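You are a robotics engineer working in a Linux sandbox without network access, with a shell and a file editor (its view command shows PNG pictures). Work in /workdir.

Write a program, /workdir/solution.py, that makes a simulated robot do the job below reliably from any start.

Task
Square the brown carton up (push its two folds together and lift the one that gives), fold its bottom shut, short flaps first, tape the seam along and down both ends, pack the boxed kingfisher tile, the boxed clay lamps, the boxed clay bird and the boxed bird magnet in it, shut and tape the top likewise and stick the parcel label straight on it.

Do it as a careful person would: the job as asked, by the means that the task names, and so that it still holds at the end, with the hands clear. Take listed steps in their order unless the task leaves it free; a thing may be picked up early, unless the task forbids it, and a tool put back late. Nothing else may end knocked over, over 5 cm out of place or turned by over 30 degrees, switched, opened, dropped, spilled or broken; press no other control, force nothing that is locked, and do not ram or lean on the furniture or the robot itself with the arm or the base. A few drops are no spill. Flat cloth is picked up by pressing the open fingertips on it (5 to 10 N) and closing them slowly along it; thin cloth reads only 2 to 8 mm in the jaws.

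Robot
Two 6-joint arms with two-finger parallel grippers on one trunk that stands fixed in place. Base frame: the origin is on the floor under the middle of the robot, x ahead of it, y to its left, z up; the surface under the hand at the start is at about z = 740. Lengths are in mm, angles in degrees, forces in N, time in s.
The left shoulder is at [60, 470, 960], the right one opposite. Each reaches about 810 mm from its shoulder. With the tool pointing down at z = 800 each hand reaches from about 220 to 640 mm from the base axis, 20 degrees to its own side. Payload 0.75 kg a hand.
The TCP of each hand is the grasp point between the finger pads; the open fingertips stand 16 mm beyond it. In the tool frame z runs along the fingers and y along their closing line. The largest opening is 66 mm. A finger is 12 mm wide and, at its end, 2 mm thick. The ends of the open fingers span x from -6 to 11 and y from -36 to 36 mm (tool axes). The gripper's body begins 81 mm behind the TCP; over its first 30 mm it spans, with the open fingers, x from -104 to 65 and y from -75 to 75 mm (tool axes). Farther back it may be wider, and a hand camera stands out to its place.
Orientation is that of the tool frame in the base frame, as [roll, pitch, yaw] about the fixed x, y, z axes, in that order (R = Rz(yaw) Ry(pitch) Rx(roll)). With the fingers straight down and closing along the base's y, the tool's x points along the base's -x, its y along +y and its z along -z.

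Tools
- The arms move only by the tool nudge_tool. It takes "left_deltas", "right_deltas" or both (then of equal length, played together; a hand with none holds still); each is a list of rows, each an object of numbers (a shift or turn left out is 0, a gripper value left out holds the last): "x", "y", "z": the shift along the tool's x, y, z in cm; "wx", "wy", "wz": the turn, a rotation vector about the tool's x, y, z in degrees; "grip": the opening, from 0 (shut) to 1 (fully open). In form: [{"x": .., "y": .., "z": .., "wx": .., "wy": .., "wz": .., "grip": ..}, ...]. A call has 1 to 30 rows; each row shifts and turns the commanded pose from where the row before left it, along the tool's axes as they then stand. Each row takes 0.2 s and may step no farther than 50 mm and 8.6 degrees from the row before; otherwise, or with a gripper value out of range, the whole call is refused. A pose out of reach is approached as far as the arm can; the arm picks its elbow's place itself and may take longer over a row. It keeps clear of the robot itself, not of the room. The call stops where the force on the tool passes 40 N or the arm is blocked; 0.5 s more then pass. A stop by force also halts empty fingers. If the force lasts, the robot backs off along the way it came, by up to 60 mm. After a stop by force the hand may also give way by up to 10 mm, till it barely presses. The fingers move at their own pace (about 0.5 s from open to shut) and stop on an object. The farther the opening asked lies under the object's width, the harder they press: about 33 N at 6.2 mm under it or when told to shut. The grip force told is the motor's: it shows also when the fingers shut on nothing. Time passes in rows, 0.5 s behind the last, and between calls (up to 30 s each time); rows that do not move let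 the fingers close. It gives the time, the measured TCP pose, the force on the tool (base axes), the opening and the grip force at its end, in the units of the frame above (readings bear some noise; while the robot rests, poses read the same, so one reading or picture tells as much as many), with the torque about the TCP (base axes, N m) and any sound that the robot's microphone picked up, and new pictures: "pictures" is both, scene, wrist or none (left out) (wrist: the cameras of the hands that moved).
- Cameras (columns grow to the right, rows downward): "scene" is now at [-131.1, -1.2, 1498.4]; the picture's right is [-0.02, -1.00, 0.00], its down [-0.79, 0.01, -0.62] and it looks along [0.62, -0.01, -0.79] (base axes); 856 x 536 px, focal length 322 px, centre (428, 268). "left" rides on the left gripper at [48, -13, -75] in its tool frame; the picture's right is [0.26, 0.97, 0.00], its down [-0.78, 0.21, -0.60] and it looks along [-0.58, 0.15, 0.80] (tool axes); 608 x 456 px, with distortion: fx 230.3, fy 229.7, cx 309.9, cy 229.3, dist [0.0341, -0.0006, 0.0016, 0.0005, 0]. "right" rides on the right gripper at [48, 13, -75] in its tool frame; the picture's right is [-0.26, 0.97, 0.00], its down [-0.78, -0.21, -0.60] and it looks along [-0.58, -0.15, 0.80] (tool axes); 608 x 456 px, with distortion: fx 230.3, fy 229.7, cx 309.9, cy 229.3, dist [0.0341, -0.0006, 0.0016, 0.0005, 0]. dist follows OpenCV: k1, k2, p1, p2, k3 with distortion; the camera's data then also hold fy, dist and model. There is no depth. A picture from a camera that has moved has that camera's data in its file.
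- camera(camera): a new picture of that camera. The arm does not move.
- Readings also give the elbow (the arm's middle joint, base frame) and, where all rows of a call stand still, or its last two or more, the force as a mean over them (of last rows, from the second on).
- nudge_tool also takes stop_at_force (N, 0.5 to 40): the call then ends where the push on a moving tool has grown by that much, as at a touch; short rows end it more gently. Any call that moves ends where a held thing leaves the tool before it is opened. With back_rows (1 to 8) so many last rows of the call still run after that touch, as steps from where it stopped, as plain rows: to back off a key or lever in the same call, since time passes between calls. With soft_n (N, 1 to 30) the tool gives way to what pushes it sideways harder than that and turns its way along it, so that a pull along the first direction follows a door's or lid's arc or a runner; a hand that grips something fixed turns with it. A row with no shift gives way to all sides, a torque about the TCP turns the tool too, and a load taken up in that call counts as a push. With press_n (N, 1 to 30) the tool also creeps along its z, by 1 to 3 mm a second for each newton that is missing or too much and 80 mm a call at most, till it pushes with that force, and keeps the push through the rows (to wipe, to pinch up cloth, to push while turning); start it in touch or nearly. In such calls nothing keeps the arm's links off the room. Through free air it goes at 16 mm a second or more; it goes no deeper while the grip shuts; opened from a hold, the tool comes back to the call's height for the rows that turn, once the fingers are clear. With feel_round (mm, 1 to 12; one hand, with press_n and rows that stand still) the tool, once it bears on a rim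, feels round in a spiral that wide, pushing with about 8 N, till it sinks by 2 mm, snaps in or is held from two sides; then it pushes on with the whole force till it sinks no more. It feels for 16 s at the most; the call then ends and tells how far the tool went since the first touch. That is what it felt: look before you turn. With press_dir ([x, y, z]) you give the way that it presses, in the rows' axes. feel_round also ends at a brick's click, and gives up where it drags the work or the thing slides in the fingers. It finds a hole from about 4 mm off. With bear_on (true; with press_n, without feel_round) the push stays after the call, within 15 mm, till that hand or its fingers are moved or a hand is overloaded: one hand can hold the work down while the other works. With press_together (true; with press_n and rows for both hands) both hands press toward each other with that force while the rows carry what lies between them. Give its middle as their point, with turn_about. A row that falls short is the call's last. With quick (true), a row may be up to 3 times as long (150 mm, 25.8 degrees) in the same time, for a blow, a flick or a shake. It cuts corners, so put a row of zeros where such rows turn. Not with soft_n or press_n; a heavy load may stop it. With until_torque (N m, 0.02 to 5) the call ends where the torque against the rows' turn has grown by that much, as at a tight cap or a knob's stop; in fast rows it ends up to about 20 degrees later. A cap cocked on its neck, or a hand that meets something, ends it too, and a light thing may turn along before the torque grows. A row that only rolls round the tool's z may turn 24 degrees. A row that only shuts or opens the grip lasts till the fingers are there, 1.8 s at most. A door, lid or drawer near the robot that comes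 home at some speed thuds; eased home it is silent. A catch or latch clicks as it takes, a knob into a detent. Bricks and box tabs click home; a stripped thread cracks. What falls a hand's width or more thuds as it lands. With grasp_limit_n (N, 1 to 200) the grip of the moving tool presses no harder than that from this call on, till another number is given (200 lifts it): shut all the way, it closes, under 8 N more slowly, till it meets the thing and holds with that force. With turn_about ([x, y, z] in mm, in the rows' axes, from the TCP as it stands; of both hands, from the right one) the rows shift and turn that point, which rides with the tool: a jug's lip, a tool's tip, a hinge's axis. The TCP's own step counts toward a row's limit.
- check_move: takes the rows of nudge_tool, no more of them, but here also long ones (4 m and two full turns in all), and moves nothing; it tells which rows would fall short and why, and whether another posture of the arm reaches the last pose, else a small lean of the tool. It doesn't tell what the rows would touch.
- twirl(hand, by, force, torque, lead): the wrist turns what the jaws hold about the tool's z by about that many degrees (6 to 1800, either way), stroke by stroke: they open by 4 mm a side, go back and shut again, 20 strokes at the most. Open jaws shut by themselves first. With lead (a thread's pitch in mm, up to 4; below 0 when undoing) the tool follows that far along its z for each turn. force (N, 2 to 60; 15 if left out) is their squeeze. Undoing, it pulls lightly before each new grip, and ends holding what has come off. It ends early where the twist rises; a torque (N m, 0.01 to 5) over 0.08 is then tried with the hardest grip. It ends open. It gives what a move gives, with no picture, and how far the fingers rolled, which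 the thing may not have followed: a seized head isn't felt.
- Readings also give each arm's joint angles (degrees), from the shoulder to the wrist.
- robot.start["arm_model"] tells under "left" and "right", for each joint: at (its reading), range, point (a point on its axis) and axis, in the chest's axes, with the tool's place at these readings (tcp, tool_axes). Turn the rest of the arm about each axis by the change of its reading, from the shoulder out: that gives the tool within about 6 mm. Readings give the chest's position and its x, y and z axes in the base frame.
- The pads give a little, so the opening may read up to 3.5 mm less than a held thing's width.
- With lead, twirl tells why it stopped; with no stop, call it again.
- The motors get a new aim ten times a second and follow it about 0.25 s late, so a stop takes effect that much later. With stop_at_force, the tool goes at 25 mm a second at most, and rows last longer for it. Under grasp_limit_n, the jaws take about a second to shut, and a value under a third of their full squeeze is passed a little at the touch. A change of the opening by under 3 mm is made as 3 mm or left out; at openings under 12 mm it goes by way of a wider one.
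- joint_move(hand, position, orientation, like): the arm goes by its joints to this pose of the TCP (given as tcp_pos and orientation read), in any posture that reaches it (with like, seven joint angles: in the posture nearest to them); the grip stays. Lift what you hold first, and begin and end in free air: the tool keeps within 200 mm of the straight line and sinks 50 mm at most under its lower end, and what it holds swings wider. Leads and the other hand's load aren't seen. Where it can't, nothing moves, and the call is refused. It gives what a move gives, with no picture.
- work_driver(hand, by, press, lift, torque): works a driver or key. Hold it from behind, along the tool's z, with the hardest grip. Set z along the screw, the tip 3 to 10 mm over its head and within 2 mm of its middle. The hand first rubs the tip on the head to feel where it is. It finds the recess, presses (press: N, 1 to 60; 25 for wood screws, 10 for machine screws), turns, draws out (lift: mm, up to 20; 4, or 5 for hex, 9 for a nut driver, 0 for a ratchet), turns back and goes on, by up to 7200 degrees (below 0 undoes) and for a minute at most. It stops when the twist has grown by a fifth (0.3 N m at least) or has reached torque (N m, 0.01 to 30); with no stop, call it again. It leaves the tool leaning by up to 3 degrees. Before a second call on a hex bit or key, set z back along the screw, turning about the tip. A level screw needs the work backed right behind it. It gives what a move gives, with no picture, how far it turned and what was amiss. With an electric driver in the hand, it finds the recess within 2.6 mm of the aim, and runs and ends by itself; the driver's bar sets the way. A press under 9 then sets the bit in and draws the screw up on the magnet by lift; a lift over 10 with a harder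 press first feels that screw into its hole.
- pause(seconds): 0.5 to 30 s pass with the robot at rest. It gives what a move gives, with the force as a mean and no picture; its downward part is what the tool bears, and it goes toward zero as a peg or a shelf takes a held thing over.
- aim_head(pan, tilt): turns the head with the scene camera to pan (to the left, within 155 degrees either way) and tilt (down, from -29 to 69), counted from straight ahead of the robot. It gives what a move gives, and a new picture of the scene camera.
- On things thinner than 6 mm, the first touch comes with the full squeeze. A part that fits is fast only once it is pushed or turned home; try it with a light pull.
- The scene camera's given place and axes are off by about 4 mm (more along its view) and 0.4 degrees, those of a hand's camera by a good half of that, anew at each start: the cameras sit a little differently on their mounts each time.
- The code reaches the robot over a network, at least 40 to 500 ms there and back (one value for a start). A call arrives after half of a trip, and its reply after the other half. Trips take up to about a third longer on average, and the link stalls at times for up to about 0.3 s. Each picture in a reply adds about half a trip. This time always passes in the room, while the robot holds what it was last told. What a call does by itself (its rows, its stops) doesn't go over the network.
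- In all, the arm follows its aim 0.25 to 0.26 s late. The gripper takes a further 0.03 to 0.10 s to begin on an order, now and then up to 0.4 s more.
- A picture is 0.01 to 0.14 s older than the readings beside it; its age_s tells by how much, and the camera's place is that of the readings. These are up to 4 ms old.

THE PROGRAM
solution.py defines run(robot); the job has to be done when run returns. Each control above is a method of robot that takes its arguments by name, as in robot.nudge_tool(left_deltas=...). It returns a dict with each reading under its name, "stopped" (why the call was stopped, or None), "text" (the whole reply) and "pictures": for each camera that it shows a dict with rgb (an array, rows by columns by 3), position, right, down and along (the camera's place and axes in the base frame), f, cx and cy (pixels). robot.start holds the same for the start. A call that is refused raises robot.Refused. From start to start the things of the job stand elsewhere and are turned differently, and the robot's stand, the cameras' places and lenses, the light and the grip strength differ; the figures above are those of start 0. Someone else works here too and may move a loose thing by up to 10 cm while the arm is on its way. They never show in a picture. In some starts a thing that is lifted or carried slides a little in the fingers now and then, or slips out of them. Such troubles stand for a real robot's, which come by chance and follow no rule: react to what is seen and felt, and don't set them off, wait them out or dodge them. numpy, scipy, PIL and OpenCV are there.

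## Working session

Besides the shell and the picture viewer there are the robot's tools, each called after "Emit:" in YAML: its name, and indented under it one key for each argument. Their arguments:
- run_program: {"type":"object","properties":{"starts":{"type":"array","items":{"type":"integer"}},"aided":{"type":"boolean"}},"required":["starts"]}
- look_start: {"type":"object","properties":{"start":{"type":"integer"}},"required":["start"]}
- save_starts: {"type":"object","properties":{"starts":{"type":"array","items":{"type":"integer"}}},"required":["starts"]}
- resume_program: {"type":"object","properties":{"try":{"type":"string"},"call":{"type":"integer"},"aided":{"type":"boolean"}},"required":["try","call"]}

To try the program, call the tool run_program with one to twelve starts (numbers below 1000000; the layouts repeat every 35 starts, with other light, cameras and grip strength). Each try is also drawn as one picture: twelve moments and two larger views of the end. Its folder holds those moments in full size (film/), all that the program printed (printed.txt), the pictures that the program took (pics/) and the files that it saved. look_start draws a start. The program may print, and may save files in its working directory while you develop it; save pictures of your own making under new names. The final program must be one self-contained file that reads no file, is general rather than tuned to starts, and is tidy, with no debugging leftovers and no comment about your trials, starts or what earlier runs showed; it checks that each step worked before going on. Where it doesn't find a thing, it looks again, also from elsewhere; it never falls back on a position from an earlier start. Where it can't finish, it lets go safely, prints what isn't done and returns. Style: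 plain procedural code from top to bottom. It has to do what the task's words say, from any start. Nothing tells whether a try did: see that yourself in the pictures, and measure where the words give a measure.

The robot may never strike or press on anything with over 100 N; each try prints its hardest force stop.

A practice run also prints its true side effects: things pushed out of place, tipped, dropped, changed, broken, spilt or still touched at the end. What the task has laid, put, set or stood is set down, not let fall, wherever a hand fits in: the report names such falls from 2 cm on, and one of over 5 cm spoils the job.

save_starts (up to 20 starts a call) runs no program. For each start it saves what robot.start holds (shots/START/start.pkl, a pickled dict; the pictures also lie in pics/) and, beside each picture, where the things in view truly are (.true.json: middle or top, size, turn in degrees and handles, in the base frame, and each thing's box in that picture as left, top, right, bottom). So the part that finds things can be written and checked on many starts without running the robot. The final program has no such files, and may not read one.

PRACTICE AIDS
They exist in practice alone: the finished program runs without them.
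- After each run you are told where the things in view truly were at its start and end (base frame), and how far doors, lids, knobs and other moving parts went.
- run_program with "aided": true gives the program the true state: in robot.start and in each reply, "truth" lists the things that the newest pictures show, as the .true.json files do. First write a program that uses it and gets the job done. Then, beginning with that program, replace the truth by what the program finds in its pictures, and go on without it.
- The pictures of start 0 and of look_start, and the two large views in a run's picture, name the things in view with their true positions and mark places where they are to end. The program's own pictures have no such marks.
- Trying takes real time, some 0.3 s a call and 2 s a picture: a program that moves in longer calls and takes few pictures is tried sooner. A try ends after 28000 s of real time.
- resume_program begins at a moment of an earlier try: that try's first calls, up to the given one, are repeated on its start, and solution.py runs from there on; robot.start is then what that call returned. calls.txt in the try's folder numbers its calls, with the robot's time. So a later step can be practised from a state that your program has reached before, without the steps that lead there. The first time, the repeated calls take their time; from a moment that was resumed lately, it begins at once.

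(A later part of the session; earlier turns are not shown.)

```bash
cd /workdir && ls && wc -l src/*.py dev/*.py
```

```text
dev
pics
runs
shots
solution.py
src
start0
state
tmp
   470 src/a_core.py
   168 src/b_camera.py
   109 src/c_scene.py
   133 src/d1_match.py
   225 src/d2_find.py
   704 src/e_steps.py
    16 dev/aided.py
    33 dev/cam.py
    32 dev/col.py
    11 dev/crop.py
    14 dev/e1.py
   124 dev/e2.py
    47 dev/h.py
    44 dev/kin.py
   125 dev/lib.py
    12 dev/pic.py
    40 dev/rep.py
    22 dev/sheet.py
    68 dev/truth.py
    38 dev/vis.py
  2435 total
```

```bash
cd /workdir && cat src/a_core.py
```

```text
"""Square up a flat carton, tape its bottom, pack four boxed goods, tape its top and label it.

Lengths are in mm, angles in degrees, forces in N. A pose is (position, rotation matrix).
"""
import itertools
from types import SimpleNamespace

import cv2
import numpy as np
import scipy.sparse as sparse
from scipy.optimize import least_squares, minimize
from scipy.sparse.csgraph import connected_components
from scipy.spatial.transform import Rotation

X, Y, Z = np.eye(3)
HANDS = ("left", "right")
TABLE = 740.0
TIP = np.array([0, 0, 16.0])  # between the fingertips, tool axes
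NOW = SimpleNamespace()       # the robot, its newest readings and what is known of the scene
ARM = {}                      # per hand: calibration, aim and command


class Failed(Exception):
    """A step did not work and could not be mended."""


# ---------------------------------------------------------------- geometry

def unit(v):
    v = np.asarray(v, float)
    return v / np.linalg.norm(v)


def cross(a, b):
    return np.array([a[1] * b[2] - a[2] * b[1], a[2] * b[0] - a[0] * b[2], a[0] * b[1] - a[1] * b[0]])


def sin(a):
    return np.sin(np.radians(a))


def cos(a):
    return np.cos(np.radians(a))


def wrap(a, period=360):
    return (a + period / 2) % period - period / 2


def azimuth(v):
    return np.degrees(np.arctan2(v[1], v[0]))


def rot_y(a):
    c, s = cos(a), sin(a)
    return np.array([[c, 0, s], [0, 1, 0], [-s, 0, c]])


def rot_z(a):
    c, s = cos(a), sin(a)
    return np.array([[c, -s, 0], [s, c, 0], [0, 0, 1]])


def turn(vector):
    return Rotation.from_rotvec(vector, degrees=True).as_matrix()


def turn_of(matrix):
    return Rotation.from_matrix(matrix).as_rotvec(degrees=True)


def tool(along, x=None, y=None):
    """The tool's rotation with its fingers along a direction and its x or y near another."""
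    z = unit(along)
    y = cross(z, x) if y is None else np.asarray(y, float)
    y = unit(y - z * (y @ z))
    return np.column_stack([cross(y, z), y, z])


def leaning(toward, tilt, roll=0):
    """The tool's rotation with its fingers down and its body leaning by `tilt` toward a level direction."""
    return tool(-toward * sin(tilt) - Z * cos(tilt), x=toward * cos(tilt) - Z * sin(tilt)) @ rot_z(roll)


def at(point, rotation, own=TIP):
    """The pose that brings the tool's point `own` to `point`."""
    return np.asarray(point, float) - rotation @ own, rotation


# ---------------------------------------------------------------- the arms

SHOULDER = {"left": np.array([60.0, 470, 960]), "right": np.array([60.0, -470, 960])}
MIRROR = {"left": -1, "right": 1}
UPPER_ARM, ELBOW_SET, FOREARM, WRIST_TO_TCP = 305.85, 11.23, 300.0, 199.7
JOINT_LOW = np.array([-175, -104, 18, -175, -105, -175.0])
JOINT_HIGH = np.array([175, 70, 178, 175, 126, 175.0])
FRICTION = np.array([0.12, 0.5, 0.1, 0.13, 0.12, 0.15])  # lag of each joint, degrees
FRICTION_PER_LOAD = 0.075                                # further lag per N m
SAG = np.array([0, 0.17, 0.09, 0.5, 0.25, 0])            # degrees per N m of the arm's weight
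GIVE = np.array([0.35, 0.235, 0.155, 0.85, 0.45, 1.5])   # degrees per N m of outer load
PLATFORM = (175.0, 833.0)                                # its front edge and its top
BODY = np.array([[-5, y, -95, 30] for y in (-55, 0, 55)]  # balls that cover the hand: x, y, z, radius
                + [[-88, 0, -122, 32], [52, 0, -87, 24], [0, 0, -150, 40], [0, 0, -200, 45]], float)


def links(hand, q):
    """TCP pose, elbow, wrist centre and joint axes for joint angles q."""
    s = MIRROR[hand]
    base = rot_z(s * q[0])
    elbow = SHOULDER[hand] + base @ rot_y(q[1] + ELBOW_SET)[:, 2] * UPPER_ARM
    fore = base @ rot_y(q[1] + q[2])
    wrist = elbow + fore[:, 2] * FOREARM
    rolled = fore @ rot_z(s * q[3])
    rotation = rolled @ rot_y(q[4]) @ rot_z(s * q[5])
    axes = np.array([s * Z, base[:, 1], base[:, 1], s * fore[:, 2], rolled[:, 1], s * rotation[:, 2]])
    return wrist + rotation[:, 2] * WRIST_TO_TCP, rotation, elbow, wrist, axes


def forward(hand, q):
    return links(hand, q)[:2]


def inverse(hand, pose):
    """Both wrist postures that reach the pose; none if it is too far."""
    s = MIRROR[hand]
    w = pose[0] - pose[1][:, 2] * WRIST_TO_TCP - SHOULDER[hand]
    c = (w @ w - UPPER_ARM ** 2 - FOREARM ** 2) / (2 * UPPER_ARM * FOREARM)
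    if abs(c) > 1:
        return []
    bend = np.degrees(np.arccos(c))
    lean = np.degrees(np.arctan2(np.hypot(w[0], w[1]), w[2]) - np.arctan2(FOREARM * sin(bend), UPPER_ARM + FOREARM * c))
    m = (rot_z(azimuth(w)) @ rot_y(lean + bend)).T @ pose[1]
    q4, q5, q6 = azimuth(m[:, 2]), np.degrees(np.arccos(np.clip(m[2, 2], -1, 1))), azimuth([-m[2, 0], m[2, 1]])
    arm = [s * azimuth(w), lean - ELBOW_SET, bend + ELBOW_SET]
    return [np.array(arm + [s * q4, q5, s * q6]), np.array(arm + [s * wrap(q4 + 180), -q5, s * wrap(q6 + 180)])]


def nearest(hand, pose, near):
    options = [near + wrap(q - near) for q in inverse(hand, pose)]
    return min(options, key=lambda q: np.abs(q - near).sum(), default=None)


def margin(q):
    return -99 if q is None else np.minimum(q - JOINT_LOW, JOINT_HIGH - q).min()


def headroom(hand, q):
    """How far the gripper's body, its cameras and the wrist stay clear of the robot's platform."""
    p, rotation = forward(hand, q)
    points = p + BODY[:, :3] @ rotation.T
    ahead, above = points[:, 0] - PLATFORM[0], points[:, 2] - PLATFORM[1]
    return (np.hypot(np.maximum(ahead, 0), np.maximum(above, 0)) + np.minimum(np.maximum(ahead, above), 0) - BODY[:, 3]).min()


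def command_for(hand, q, way, push):
    """The pose to ask for so that the soft joints come to q while the tool exerts `push`."""
    arm = ARM[hand]
    p, rotation, elbow, wrist, axes = links(hand, q)
    pivots = np.array([SHOULDER[hand], SHOULDER[hand], elbow, wrist, wrist, wrist])

    def torque(point, force):
        return (np.cross(point - pivots, force) * axes).sum(1) / 1000

    weight = (torque((SHOULDER[hand] + elbow) / 2, -7.85 * Z) * (np.arange(6) < 2)
              + torque((elbow + wrist) / 2, -7.85 * Z) * (np.arange(6) < 3)
              + torque(wrist + 90 * rotation[:, 2], -8.8 * Z))
    outer = torque(p + rotation @ arm.load_at, -arm.load * Z) + torque(p + rotation @ arm.push_at, -push)
    lag = way * (FRICTION + FRICTION_PER_LOAD * np.abs(weight + outer))
    return q - arm.offset + lag - SAG * weight - GIVE * outer + arm.trim


def call(name, **arguments):
    try:
        reply = getattr(NOW.robot, name)(**arguments)
    except NOW.robot.Refused as refusal:
        raise Failed("the robot refused a move: " + str(refusal)) from None
    NOW.read = {key: value for key, value in NOW.read.items() if "mean" not in key}
    NOW.read.update({key: value for key, value in reply.items() if key != "pictures"})
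    return reply


def joints_read(hand):
    return np.delete(np.array(NOW.read[hand + "_joint angles"], float), 2)


def pose_read(hand):
    rotation = Rotation.from_euler("xyz", NOW.read[hand + "_orientation"], degrees=True).as_matrix()
    return np.array(NOW.read[hand + "_tcp_pos"], float), rotation


def joints(hand):
    """The true joint angles, refined by the finer pose reading."""
    rough = joints_read(hand)
    fine = nearest(hand, pose_read(hand), rough)
    if fine is None or np.abs(fine - rough).max() > 0.5:
        fine = rough
    return fine + ARM[hand].offset


def where(hand, own=None):
    """The true pose of the tool, or the true place of one of its points."""
    p, rotation = forward(hand, joints(hand))
    return (p, rotation) if own is None else p + rotation @ own


def aim(hand):
    return forward(hand, ARM[hand].q)


def shifted(hand, by):
    p, rotation = aim(hand)
    return p + by, rotation


def force(hand):
    return np.array(NOW.read.get(hand + "_mean force") or NOW.read[hand + "_contact_force"], float)


def opening(hand):
    return NOW.read[hand + "_grip_width"]


def rebase(hand):
    """Take the place where the hand is as its aim and command, as the robot does after a stop."""
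    arm = ARM[hand]
    arm.q, arm.command = joints(hand), pose_read(hand)
    arm.way, arm.trim, arm.push, arm.adrift = np.zeros(6), np.zeros(6), np.zeros(3), True


def play(paths, grip=None, push=None, rest=2, **options):
    """Run the hands along equally long lists of joint angles. True unless the robot stopped them."""
    commands = {}
    for hand, path in paths.items():
        arm = ARM[hand]
        before, after = arm.push, np.asarray((push or {}).get(hand, arm.push), float)
        commands[hand] = [arm.command]
        for k, q in enumerate(path):
            step = q - arm.q
            arm.way = np.clip(arm.way + step / 0.1, -1, 1)
            arm.trim = arm.trim * np.exp(-np.abs(step) / 12)
            arm.q, arm.push = q, before + (after - before) * (k + 1) / len(path)
            commands[hand].append(forward(hand, command_for(hand, q, arm.way, arm.push)))
        arm.command = commands[hand][-1]
    rows = {hand: [] for hand in paths}
    for k in range(len(commands[hand]) - 1):
        steps = {h: (c[k][1].T @ (c[k + 1][0] - c[k][0]), turn_of(c[k][1].T @ c[k + 1][1])) for h, c in commands.items()}
        parts = 1 + int(max(max(np.linalg.norm(s) / 49, np.linalg.norm(w) / 8.5) for s, w in steps.values()))
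        for h, (s, w) in steps.items():
            for i in range(parts):
                values = np.r_[turn(w * i / parts).T @ s / parts / 10, w / parts]
                rows[h].append(dict(zip(("x", "y", "z", "wx", "wy", "wz"), map(float, values))))
    for hand in rows:
        rows[hand] += [{} for _ in range(rest)]
        if grip and hand in grip:
            rows[hand][0]["grip"] = float(np.clip(grip[hand] / 66, 0, 1))
    for first in range(0, len(rows[hand]), 30):
        reply = call("nudge_tool", **{h + "_deltas": r[first:first + 30] for h, r in rows.items()}, **options)
        NOW.stop = reply["stopped"] or ("short" if "out of reach" in reply["text"] else None)
        if NOW.stop:
            for h in paths:
                rebase(h)
            return False
    return True


def trace(routes, speed, spin, starts=None):
    """Joint paths that lead the hands together on straight lines through their poses; None if out of reach."""
    routes = {h: r if isinstance(r, list) else [r] for h, r in routes.items()}
    paths = {h: [starts[h] if starts else ARM[h].q] for h in routes}
    for k in range(max(map(len, routes.values()))):
        legs = {}
        for h, route in routes.items():
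            (p, rotation), goal = forward(h, paths[h][-1]), route[min(k, len(route) - 1)]
            legs[h] = p, rotation, goal[0] - p, turn_of(rotation.T @ goal[1])
        count = max(1, int(np.ceil(5 * max(max(np.linalg.norm(s) / speed, np.linalg.norm(w) / spin) for _, _, s, w in legs.values()) - 0.05)))
        for h, (p, rotation, s, w) in legs.items():
            for share in np.arange(1, count + 1) / count:
                q = nearest(h, (p + s * share, rotation @ turn(w * share)), paths[h][-1])
                if margin(q) < min(0, margin(paths[h][0])):
                    return None
                paths[h].append(q)
    return {h: path[1:] for h, path in paths.items()}


def by_hand(left, right):
    return {hand: value for hand, value in zip(HANDS, (left, right)) if value is not None}


def go(left=None, right=None, speed=150, spin=35, **options):
    """Move along straight lines through a pose or a list of poses for each hand."""
    paths = trace(by_hand(left, right), speed, spin)
    if paths is None:
        raise Failed("a pose is out of reach")
    if not play(paths, **options):
        raise Failed("a move was stopped: " + NOW.stop)


def both(routes, first, last=None, **options):
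    """Move both hands to one pose of their routes, or along a stretch of them."""
    go(*[routes[hand][first] if last is None else routes[hand][first:last] for hand in HANDS], **options)


def posture(hand, pose):
    """The joint angles for a pose, with the forearm rolled least; None if out of reach."""
    return min((q for q in inverse(hand, pose) if margin(q) > 2), key=lambda q: abs(q[3]), default=None)


def hand_clearance(pose, width, points):
    """How clear a gripper, with its fingers, cameras and wrist, stays of points."""
    parts = [([-5, 0, -95.5], [30, 75, 14.5]), ([-85, 0, -122], [25, 22, 23]), ([52, 0, -87], [13, 28, 13]), ([0, 0, -175], [42, 42, 65])]
    for near, far in ((0, 8), (8, 18), (18, 30), (30, 44), (44, 61), (61, 97)):
        back = (near + far) / 2
        thick = min(2 + 0.38 * back, 25)
        parts += [([0, side * (width + thick) / 2, 16 - back], [min(6 + 0.29 * back, 27), thick / 2, (far - near) / 2]) for side in (-1, 1)]
    middles, halves = np.array(parts).transpose(1, 0, 2)
    local = (points - pose[0]) @ pose[1]
    local = local[np.linalg.norm(local + Z * 100, axis=1) < 180]
    return outside(local[:, None], (middles, np.eye(3), halves)).min(initial=40)


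def room(hand, poses, clear_of=np.zeros((0, 3))):
    """What is left to joint limits, a straight wrist, the platform and given points on the way through poses; and the first joint angles."""
    found = [(-99, None)]
    for first in inverse(hand, poses[0]):
        path = trace({hand: list(poses)}, 200, 60, {hand: first})
        if path:
            spare = min(min(margin(q), abs(q[4]), headroom(hand, q), hand_clearance(forward(hand, q), 0, clear_of) + 4) for q in path[hand] + [first])
            found.append((spare - abs(first[3]) / 1000, first))
    return max(found, key=lambda item: item[0])


def roomiest(hand, options, route, enough=22, **more):
    """The first option whose route has room enough, else the best one: its route, first joint angles and the option."""
    best = (3, None, None)
    for option in options:
        spare, first = room(hand, route(option), **more)
        if spare > best[0]:
            best = spare, first, option
        if spare >= enough:
            break
    if best[1] is None:
        raise Failed("a pose is out of reach")
    return route(best[2]), best[1], best[2]


def glide(goals, **options):
    """Move evenly by the joints to the angles given per hand."""
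    count = 1
    for hand, q in goals.items():
        poses = [forward(hand, ARM[hand].q + (q - ARM[hand].q) * share) for share in np.linspace(0, 1, 9)]
        for a, b in zip(poses, poses[1:]):
            count = max(count, 8 * np.linalg.norm(a[0] - b[0]) / 44, np.linalg.norm(turn_of(a[1].T @ b[1])))
        count = max(count, np.abs(q - ARM[hand].q).max() / 11)
    shares = np.linspace(0, 1, int(np.ceil(count)) + 1)[1:]
    done = play({h: [ARM[h].q + (q - ARM[h].q) * share for share in shares] for h, q in goals.items()}, **options)
    if not done and NOW.stop != "short":
        raise Failed("a move was stopped: " + NOW.stop)
    for hand, q in goals.items():
        if not done or np.abs(joints(hand) - q).max() > 12:
            anchor(hand, q)


def swing(left=None, right=None, **options):
    """Move by the joints through free air. Rows cannot pass a straight wrist, so a short joint move does."""
    goals = by_hand(left, right)
    for hand in goals:
        if ARM[hand].adrift:
            anchor(hand, ARM[hand].q)
    straight = {h: ARM[h].q + (q - ARM[h].q) * ARM[h].q[4] / (ARM[h].q[4] - q[4]) for h, q in goals.items() if ARM[h].q[4] * q[4] < 0}
    if straight:
        bend = {hand: np.eye(6)[4] * 13 * np.sign(goals[hand][4]) for hand in straight}
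        glide({h: straight[h] - bend[h] if h in straight else (ARM[h].q + q) / 2 for h, q in goals.items()}, **options)
        for hand in straight:
            anchor(hand, straight[hand] + bend[hand])
    glide(goals, **options)


def balls(hand, q, width):
    """Middles and radii of balls that cover fingers, gripper and forearm."""
    p, rotation, elbow, wrist, _ = links(hand, q)
    fingers = [[0, side * (width / 2 + out), z, radius] for side in (-1, 1) for out, z, radius in ((0, 10, 8), (4, -10, 15), (8, -35, 22), (10, -62, 27))]
    own = np.vstack([fingers, BODY])
    forearm = wrist + np.outer(np.linspace(0.2, 1, 5), elbow - wrist)
    return np.vstack([p + own[:, :3] @ rotation.T, forearm]), np.r_[own[:, 3], [45] * 5]


def outside(points, block):
    """How far points lie outside a block given as (middle, axes, half sizes); below zero within it."""
    over = np.abs((points - block[0]) @ block[1]) - block[2]
    return np.linalg.norm(np.maximum(over, 0), axis=-1) + np.minimum(over.max(-1), 0)


def clearances(postures, blocks):
    """For joint angles of both arms: how clear each is of each block, and how clear they are of each other."""
    (a, a_size), (b, b_size) = [balls(hand, postures[hand], opening(hand)) for hand in HANDS]
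    apart = (np.linalg.norm(a[:, None] - b, axis=2) - a_size[:, None] - b_size).min()
    return np.array([apart - 15] + [(outside(p, block) - size).min() for p, size in ((a, a_size), (b, b_size)) for block in blocks])


def travel(left=None, right=None, **options):
    """Move to joint angles by a way that keeps clear of the things on the table, raising the arms as need be."""
    goals, blocks = by_hand(left, right), obstacles()
    start = {hand: ARM[hand].q for hand in HANDS}
    end = {**start, **goals}
    needed = np.minimum(20, np.minimum(clearances(start, blocks), clearances(end, blocks)) - 2)

    def aside(postures, up, out):
        return {h: np.maximum(q - [out, up, 0, 0, 0, 0], JOINT_LOW + 5) if h in goals else q for h, q in postures.items()}

    best = (-np.inf, None)
    detours = [(0, 0), (12, 0), (0, 14), (12, 14), (25, 0), (25, 25), (40, 15)]
    for first, last in sorted(((a, b) for a in detours for b in detours), key=lambda pair: np.sum(pair)):
        stops = [start] + [aside(start, *first)] * any(first) + [aside(end, *last)] * any(last) + [end]
        spare = min((clearances({h: a[h] + (b[h] - a[h]) * share for h in HANDS}, blocks) - needed).min()
                    for a, b in zip(stops, stops[1:])
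                    for share in np.linspace(0, 1, 3 + int(max(np.abs(a[h] - b[h]).max() for h in HANDS) / 7)))
        if spare > best[0] + 1:
            best = spare, stops
        if spare >= 0:
            break
    for stop in best[1][1:]:
        swing(*[stop[h] if h in goals else None for h in HANDS], rest=2 if stop is end else 0, **options)


def miss(hand, own=TIP):
    """How far a point of the tool lies from its aim."""
    p, rotation = aim(hand)
    return where(hand, own) - p - rotation @ own


def settle(*hands, within=1.0, own=TIP, along=1):
    """In free air, trim the commands till the tools are at their aims, or are so along an axis."""
    for _ in range(3):
        off = [h for h in hands if np.linalg.norm(miss(h, own) * along) > within and np.linalg.norm(force(h)) < 13]
        if not off:
            break
        for hand in off:
            arm = ARM[hand]
            rest = np.clip(arm.q - joints(hand), -1.5, 1.5)
            matters = np.abs(rest) > 0.06
            arm.way = np.where(matters, np.sign(rest), arm.way)
            arm.trim = arm.trim + rest * matters * 0.9
        play({h: [ARM[h].q] for h in off}, rest=1)


def jaws(limit=200, **widths):
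    """Open or shut the grippers to so many mm, pressing no harder than the limit."""
    rows = {h + "_deltas": [{"grip": float(np.clip(w / 66, 0, 1))}, {}] for h, w in widths.items()}
    call("nudge_tool", grasp_limit_n=limit, **rows)


def anchor(hand, q):
    """Send the arm to joint angles by an absolute command, so that the command is known exactly."""
    arm = ARM[hand]
    arm.way = np.where(np.abs(q - arm.q) > 0.3, np.sign(q - arm.q), arm.way)
    arm.q, arm.trim, arm.push, arm.adrift = q, np.zeros(6), np.zeros(3), False
    asked = command_for(hand, q, arm.way, arm.push)
    arm.command = forward(hand, asked)
    angles = Rotation.from_matrix(arm.command[1]).as_euler("xyz", degrees=True)
    reply = call("joint_move", hand=hand, position=arm.command[0].tolist(), orientation=angles.tolist(),
                 like=np.insert(asked, 2, 0).tolist())
    if reply["stopped"]:
        rebase(hand)


def wake(robot):
    NOW.robot, NOW.read = robot, {key: value for key, value in robot.start.items() if key != "pictures"}
    for hand in HANDS:
        ARM[hand] = SimpleNamespace(offset=np.zeros(6), load=0.0, load_at=np.zeros(3), push_at=TIP)
        rebase(hand)
```

```bash
cd /workdir && sed -n 1,360p src/e_steps.py
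```

```text
# ---------------------------------------------------------------- closing in

def close_in(hover, find, within=6):
    """Hover at a thing and look again from there, till it lies where it was last seen. Gives what hovering gave."""
    for _ in range(5):
        result, postures = hover(), [ARM[hand].q for hand in HANDS]
        if find() < within:
            return result if all(ARM[hand].q is q for hand, q in zip(HANDS, postures)) else hover()
    raise Failed("a thing would not keep still")


def begin_both(options, route, enough, own=None):
    """Choose a route about the carton for each hand, and go with shut fingers to where they begin."""
    def hover():
        chosen = {hand: roomiest(hand, options, lambda option: route(hand, option), enough, clear_of=loose_points()) for hand in HANDS}
        travel(*[chosen[hand][1] for hand in HANDS], grip={"left": 0, "right": 0})
        return chosen

    for hand in HANDS:
        ARM[hand].push_at = own(hand) if own else TIP
    routes = {hand: route(hand, option) for hand, (_, _, option) in close_in(hover, find_carton, 10).items()}
    both(routes, 0, rest=0)
    return routes


# ---------------------------------------------------------------- squaring up

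CORNER, EDGE = np.array([6, 0, 16.0]), np.array([0, -33, 16.0])  # of the shut left fingertips, of the open right one


def fold_stop(out, up, tilt=20):
    """The left hand's pose with its shut fingertips beside the left fold."""
    c, e, n = sleeve()
    return at(c - e * (105 + out) - n * 35 + Z * up, tool(e * sin(tilt) - Z * cos(tilt), x=e), CORNER)


def fold_lifter(out, up, angle=2):
    """The right hand's pose with one fingertip at the right fold, which first rises from the elbow: the shoulder bears the push."""
    c, e, n = sleeve()
    point = c + e * (105 + out + 150 * cos(angle)) - n * 35 + Z * (up + 150 * (sin(angle) - sin(2)))
    tilt, sway = np.interp(angle, [10, 80], [18, 45]), np.interp(angle, [2, 10, 25], [-2, 3, 0])
    return at(point, turn(unit(cross(Z, point - SHOULDER["right"])) * sway) @ tool(-e * sin(tilt) - Z * cos(tilt), x=-n), EDGE)


def swivelled(hand, angle):
    """The flat carton as it lies when a hand has dragged its end round by an angle."""
    c, e, _ = sleeve()
    return carton_state(c + (e - rot_z(-angle) @ e) * (75 - 108 * MIRROR[hand]), NOW.box.az - angle, "sleeve", 2)


def swivel_needed(hand, spare):
    """By how much the flat carton has to turn for the right hand to clear the gun, or the left one the robot."""
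    box, states = NOW.box, [swivelled(hand, angle) for angle in range(25)]
    roll = np.array([NOW.gun.middle + rot_z(NOW.gun.az) @ [39 + 55 * cos(a), 7.5 + 55 * sin(a), 28] for a in range(0, 360, 10)])
    for angle, NOW.box in enumerate(states):
        if NOW.box.az < -106 or spare < (fold_stop(0, 0)[0][0] - 392 if hand == "left" else hand_clearance(fold_lifter(7, 0), 66, roll)):
            break
    NOW.box = box
    return angle


def swivel_flat(hand):
    """Turn the flat carton by dragging one end along under the fingertips."""
    angle, (c, e, n), side = swivel_needed(hand, 10), sleeve(), MIRROR[hand]
    ARM[hand].push_at = TIP

    def on_carton(by, up):
        along = rot_z(-by) @ e * side
        point = c + e * (75 - 108 * side) + along * 258 - n * 35 + Z * (up + 10 + side)
        return {hand: at(point, leaning(along, 18, 45 + 45 * side))}

    travel(**{hand: roomiest(hand, (130, 100), lambda high: [on_carton(0, up)[hand] for up in (high, 0)], 5)[1]}, grip={hand: 0})
    go(**on_carton(0, 65))
    if find_flat() < 10:
        go(**on_carton(0, 13))
        go(**on_carton(0, 0), speed=30, push={hand: -Z * 7})
        go(**on_carton(angle, 0), speed=35, push={hand: -n * side * 3 - Z * 7}, rest=3)
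        go(**on_carton(angle, 20), push={hand: 0 * Z}, speed=60, rest=0)
        go(**on_carton(angle, 110))
        NOW.box = swivelled(hand, angle)
        find_flat()


def open_carton(edge_height):
    """Push the two folds together, lift the right one till the walls stand, and pin the carton down by that fold."""
    def hover():
        for hand in HANDS * 2:
            if swivel_needed(hand, 3):
                swivel_flat(hand)
        high, low = (fold_stop(8, 150), fold_lifter(8, 150)), (fold_stop(6, 60), fold_lifter(6, 75))
        travel(*[room(hand, [a, b])[1] for hand, a, b in zip(HANDS, high, low)], grip={"left": 0, "right": 66})
        go(*low)

    def span():
        return np.linalg.norm(where("right", EDGE) - where("left", CORNER))

    def raise_wall(angle, push):
        go(fold_stop(0.5, 4.1, np.interp(angle, [45, 70], [20, 28])), fold_lifter(0.5, height, angle), speed=30 if angle < 20 else 50,
           push={"left": e * push - 5 * Z, "right": -(e * cos(angle) + Z * sin(angle)) * push})

    close_in(hover, find_flat)
    ARM["left"].push_at, ARM["right"].push_at = CORNER, EDGE
    c, e, n = sleeve()
    go(fold_stop(7, 20), fold_lifter(7, 18), speed=100)
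    go(fold_stop(6, 4.1), fold_lifter(6, 0.8), speed=30, push={"left": -3 * Z, "right": -3 * Z}, rest=3)
    table = where("right", EDGE)[2] - TABLE - 0.8
    if table > 4 or where("left", CORNER)[2] > TABLE + 9:
        raise Failed("the fingertips did not get down beside the folds")
    height = edge_height + min(table, 0.5)
    go(right=fold_lifter(5, height + 3), push={"right": 0 * Z}, speed=30)
    for out in (3, 0.5):
        go(fold_stop(out, 4.1), fold_lifter(out, height), speed=20)
        settle("right", own=EDGE, within=0.5, along=Z)
    push = felt = 0
    while felt < 26 and push < 26:
        push = min(26, push + np.clip((29 - felt) * 0.8, 0, 8))
        go(aim("left"), aim("right"), push={"left": e * push - 5 * Z, "right": -e * push})
        felt = (force("right") - force("left")) @ e / 2
        if span() < 353:
            raise Failed("a fingertip slipped over its fold")
    for angle, share in ((5, 1), (8, 0.9), (11, 0.8), (16, 0.7), (25, 0.55)):
        raise_wall(angle, push * share)
        log("[%d z%.0f s%.1f F%.0f]" % (angle, where("right", EDGE)[2] - TABLE, span(), (force("right") - force("left")) @ e / 2))  # DEV
    if not 343 < span() < 358:
        for angle in (16, 8, 2):
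            raise_wall(angle, 6)
        raise Failed("the fold did not give")
    for angle, push in ((35, 8), (50, 5), (65, 4), (77, 5), (85, 11)):
        raise_wall(angle, push)
    go(fold_stop(14, 18, 28), fold_lifter(0.5, height, 89), push={"left": 0 * Z, "right": -e * 1.5 - Z * 11}, speed=30)
    go(left=[fold_stop(30, 50, 28), fold_stop(60, 160, 28)], speed=100)
    NOW.box.shear = 90


def flap_grip():
    """Where the left bottom flap of the lying carton is pinched."""
    c, e, n = sleeve()
    return c - e * 105 + 75 * (e * cos(NOW.box.shear) + Z * sin(NOW.box.shear)) - n * 100.5 + Z * 3.5


def stand_carton():
    """Pinch the left bottom flap, overbend the creases, and stand the carton bottom up with both hands."""
    ARM["left"].push_at = np.zeros(3)
    goal = np.r_[work_place(), 963.5]

    def pinching(e, pitch):
        n = cross(Z, e)
        return tool(n * cos(pitch) - Z * sin(pitch), x=-Z * cos(pitch) - n * sin(pitch))

    def flip(hand, pitch, point):
        """From the pinch up and round to the work place; the right jaws let their flap turn."""
        e, middle, poses = sleeve()[1], point + sleeve()[1] * LONG, []
        for share in np.linspace(0, 1, 10):
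            side = rot_z(wrap(-90 - NOW.box.az) * share) @ e
            place = middle + (goal - middle) * share + Z * (40 - 25 * share + 45 * sin(180 * share))
            turned = min(share / 0.88, 1) * min(90, 127 - pitch) if hand == "left" else np.interp(share, [0, 0.88, 1], [0, 24, 38])
            poses.append((place + side * LONG * MIRROR[hand], pinching(side, pitch + turned)))
        return poses

    def route(hand, pitch, point):
        e = sleeve()[1]
        place, rotation = point + e * LONG * (1 + MIRROR[hand]), pinching(e, pitch)
        back = place - sleeve()[2] * 50
        return [(back + e * 30 * MIRROR[hand] + Z * 90, rotation), (back + Z * 55, rotation), (place, rotation)] + flip(hand, pitch, point)

    left, first, pitch = roomiest("left", (35, 40, 45, 30), lambda pitch: route("left", pitch, flap_grip()), 12)
    travel(left=first, grip={"left": 66})
    close_in(lambda: go(left=route("left", pitch, flap_grip())[1]), find_sleeve, 12)
    point, (_, e, n) = flap_grip(), sleeve()
    go(left=route("left", pitch, point)[2], speed=60)
    settle("left", own=np.zeros(3), within=2)
    jaws(20, left=0)
    log("pinch", opening("left"))  # DEV
    if not 0.3 < opening("left") < 9:
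        raise Failed("the left hand missed the flap")
    arc = [(point + 210 * (Z * sin(a) + e * (1 - cos(a))), pinching(e, pitch)) for a in np.linspace(0, 48, 7)]
    go(arc[1:], aim("right"), speed=100, push={"right": -4 * Z})
    call("pause", seconds=8)
    go(arc[-2::-1], shifted("right", Z * 30 + e * 25), speed=100, push={"right": 0 * Z})
    point = point + e * max(8, (point + e * 2 * LONG)[1] - 80)
    go(left=(point, pinching(e, pitch)), speed=60)
    NOW.box.middle, NOW.box.shear = np.r_[(point + e * 105 + n * 100.5)[:2], TABLE], 90
    ARM["right"].push_at = np.zeros(3)
    find_sleeve()
    right, first, _ = roomiest("right", (35, 42, 50, 58), lambda pitch: route("right", pitch, point), 12)
    travel(right=first)
    go(right=right[1])
    go(right=right[2], speed=60)
    jaws(5, right=0)
    go(flip("left", pitch, point), right[3:], speed=120, spin=30)
    go(*[shifted(hand, -Z * 16) for hand in HANDS], speed=40)
    jaws(left=30, right=30)
    go(*[(aim(hand)[0] + Z * 58 - X * 20, turn(-Y * 10) @ aim(hand)[1]) for hand in HANDS])
    NOW.box = carton_state(work_place(), -90, "bottom up")
    find_stood()


# ---------------------------------------------------------------- the flaps

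def lead_in(angle, up=42):
    """Places (out, up) from a flap's hinge for a fingertip that gets under the splayed flap and raises it."""
    if angle > -8:
        return [(25, up)]
    return [(FLAP * sin(-angle) + 22, FLAP * cos(angle) - 16)] + [(FLAP * sin(-a) + 7, FLAP * cos(a) - 16) for a in np.linspace(angle, -10, 3)]


def fold_short_flaps(farthest, seconds):
    """Fold both short flaps deep into the carton and hold them, so that they stay down."""
    def route(hand, sway):
        (top, e, m), lead = lid(), lead_in(min(NOW.box.flaps[:2]))
        out = e * MIRROR[hand]

        def pose(x, z, angle=0):
            rotation = turn(e * (sway + np.interp(angle, [90, 150], [0, 9 - sway]))) @ leaning(out, np.interp(angle, [95, 150], [25, 1]), 90 * MIRROR[hand])
            return at(top + out * (LONG + x) + Z * (z - 5.75) + m * 8, rotation)

        arc = np.r_[np.linspace(0, farthest, 11), np.linspace(farthest, 60, 6)[1:]]
        return ([pose(lead[0][0], 110)] + [pose(*place) for place in lead]
                + [pose(4 * cos(a) - 42 * sin(a), 42 * cos(a) + 2 * sin(a), a) for a in arc] + [pose(-10, 110)])

    routes = begin_both((0, 8, -8), route, 10)
    both(routes, 1, speed=120)
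    both(routes, 2, -6, speed=70)
    call("pause", seconds=seconds)
    both(routes, -6, 99, speed=90)
    NOW.box.flaps[:2], NOW.box.shear = 86, np.clip(NOW.box.shear, 87.5, 92.5)
    find_flaps(0, 1)


def fold_long_flaps(seconds):
    """Fold both long flaps over the short ones and hold them; they spring back about half way.

    The hands push against each other. If one flap is already down, its hand first pins the carton by it.
    """
    def route(hand, option):
        (top, e, m), lead = lid(), lead_in(min(NOW.box.flaps[2:]), 67)
        side, out = e * MIRROR[hand], -m * MIRROR[hand]
        arc = [(a, np.interp(a, [0, 16, 60], [67, 66, 48])) for a in np.r_[np.linspace(0, 94, 7), 70, 50, 30]]
        places = [(lead[0][0], 105)] + lead + [(5 * cos(a) - r * sin(a), r * cos(a) + 5 * sin(a)) for a, r in arc] + [(0, 105)]
        return [at(top - e * 20 - side * 3 + out * (WIDE + x) + Z * (z - 1.75), leaning(rot_z(option[0]) @ side, option[1])) for x, z in places]

    routes = begin_both([(0, 43), (10, 43), (-10, 43), (0, 50), (20, 45), (-20, 45)], route, 15)
    both(routes, 1, speed=120)
    if max(NOW.box.flaps[2:]) > 30:
        for hand in HANDS[::1 if NOW.box.flaps[2] > NOW.box.flaps[3] else -1]:
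            go(**{hand: routes[hand][2:-4]}, speed=60)
            go(**{hand: routes[hand][-5]}, push={hand: -Z * 8})
    else:
        both(routes, 2, -4, speed=60)
    call("pause", seconds=seconds)
    both(routes, -4, push={hand: 0 * Z for hand in HANDS}, speed=60, rest=0)
    both(routes, -3, 99, speed=80)
    NOW.box.flaps[2:] = 48
    find_flaps(2, 3)


def fold_flaps():
    """Short flaps first, again if they rise too far for the long ones to pass; then the long ones."""
    for farthest, seconds in ((152, 12), (156, 20), (160, 28)):
        if min(NOW.box.flaps[:2]) < 82 and max(NOW.box.flaps[2:]) < 25:
            shift_carton(work_place(), -90, 2)
            fold_short_flaps(farthest, seconds)
    for seconds in (10, 20, 28):
        if min(NOW.box.flaps[2:]) < 40:
            shift_carton(work_place(), -90, 2)
            fold_long_flaps(seconds)
    if min(NOW.box.flaps[2:]) < 35:
        raise Failed("the flaps would not stay folded")


def splay_flaps():
    """Bend the four top flaps outward, out of the gripper's way."""
    def route(hand, sway):
        (top, e, m), poses = lid(), []
        side = e * MIRROR[hand]
        out, half, farthest = (side, LONG, 80) if short else (-m * MIRROR[hand], WIDE, 105)
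        for a in np.r_[-18, np.linspace(0, farthest, 7)]:
            tilt = np.interp(a, [0, farthest], [5, 15] if short else [28, 15])
            rotation = leaning(rot_z(sway) @ side, tilt, 90 * MIRROR[hand] * short - sway)
            poses.append(at(top - e * 30 * (not short) + out * (half + 55 * sin(a) - 5 * cos(a)) + Z * (55 * cos(a) + 3 * sin(a) - 1.75 - 4 * short), rotation))
        return [(poses[0][0] + Z * 55, poses[0][1])] + poses + [(poses[-1][0] + Z * 105 + side * 20, poses[-1][1])]

    for short, pair in ((True, [0, 1]), (False, [2, 3])) * 2:
        if max(NOW.box.flaps[pair]) > -25:
            routes = begin_both((0, 20, -20, 40, -40), route, 10)
            both(routes, 1, speed=100)
            both(routes, 2, -1, speed=70)
            call("pause", seconds=2)
            both(routes, -1, speed=90)
            NOW.box.flaps[pair] = -35 if short else -42
            find_flaps(*pair)


# ---------------------------------------------------------------- moving the carton

def clasping(hand, point, e, sway, tilt, out=0):
    """The pose that lays the back of the shut fingers against the end wall beside a point in the carton."""
    side = e * MIRROR[hand]
    return at(point + side * (LONG + out), turn(e * sway) @ leaning(side, tilt, 90 * MIRROR[hand]), finger_back(hand))


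def finger_back(hand):
    return TIP + Y * 2 * MIRROR[hand]


def squeeze(e, newtons):
    return {hand: -e * MIRROR[hand] * newtons for hand in HANDS}


def carry_clasped(stations, options):
    """Clasp the end walls and carry the carton through what stations() lists: (point, azimuth of e, roll about e)."""
    def route(hand, option):
        def pose(station, up=0, out=0):
            return clasping(hand, station[0] + Z * up, rot_z(station[1]) @ X, option[0] + station[2], option[1], out)

        way = stations()
        return [pose(way[0], 60, 45), pose(way[0], 0, 14)] + [pose(station) for station in way] + [pose(way[-1], 0, 15), pose(way[-1], 60, 45)]

    routes = begin_both(options, route, 18, finger_back)
    both(routes, 1)
    both(routes, 2, speed=40, push=squeeze(lid()[1], 9))
    both(routes, 3, -2, speed=70, spin=22, push=squeeze(rot_z(stations()[-1][1]) @ X, 9), rest=3)
    both(routes, -2, speed=60, push=squeeze(X, 0))
    both(routes, -1)


def shift_carton(place, az, slack=1):
    """Bring the standing carton to a place and a heading, unless it is about there."""
    box = NOW.box

    def stations():
        start, goal = lid()[0] - Z * 42, np.r_[place, lid()[0][2] - 42]
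        lift = 20 if box.stance == "bottom up" else 0
        return ([(start, box.az, 0)] + [(start + (goal - start) * s + Z * lift, box.az + (az - box.az) * s, 0) for s in np.linspace(0, 1, 5)]
                + [(goal, az, 0)])

    for _ in range(3):
        if np.linalg.norm(box.middle[:2] - place) < 20 * slack and abs(box.az - az) < 7 * slack:
            return
        carry_clasped(stations, [(sway, tilt) for tilt in (27, 35) for sway in (0, 15, -15, 30, -30, 45, -45)])
        box.middle, box.az = np.r_[place, TABLE], az
        find_carton()
    raise Failed("the carton could not be moved")


def roll_carton(stance):
    """Roll the carton a quarter turn away from the robot: most of it in the air, the rest over its edge."""
    box, first = NOW.box, stance == "on its side"
    before, after = (118.75, 78.5) if first else (78.5, 60.0)  # the hands' height over the table
    goal = np.r_[roll_place()[0] if first else work_place()[0], roll_place()[1], TABLE]

    def stations():
        start = box.middle - lid()[2] * 7.75 * (not first)
        way = [(start + Z * before, box.az, 35), (start + Z * (before + 15), box.az, 35)]
        for roll, gap in ((18, 8), (35, 8), (52, 8), (70, 1), (80, 0), (90, -4)):
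            share, landed = min(roll / 52, 1), max(roll, 70)
            place = start + (goal - X * (before - before * sin(landed) + after * cos(landed)) - start) * share
            way.append((place + Z * (before * cos(roll) + after * sin(roll) + gap), box.az + (-90 - box.az) * share, 35 - min(roll, 75)))
```

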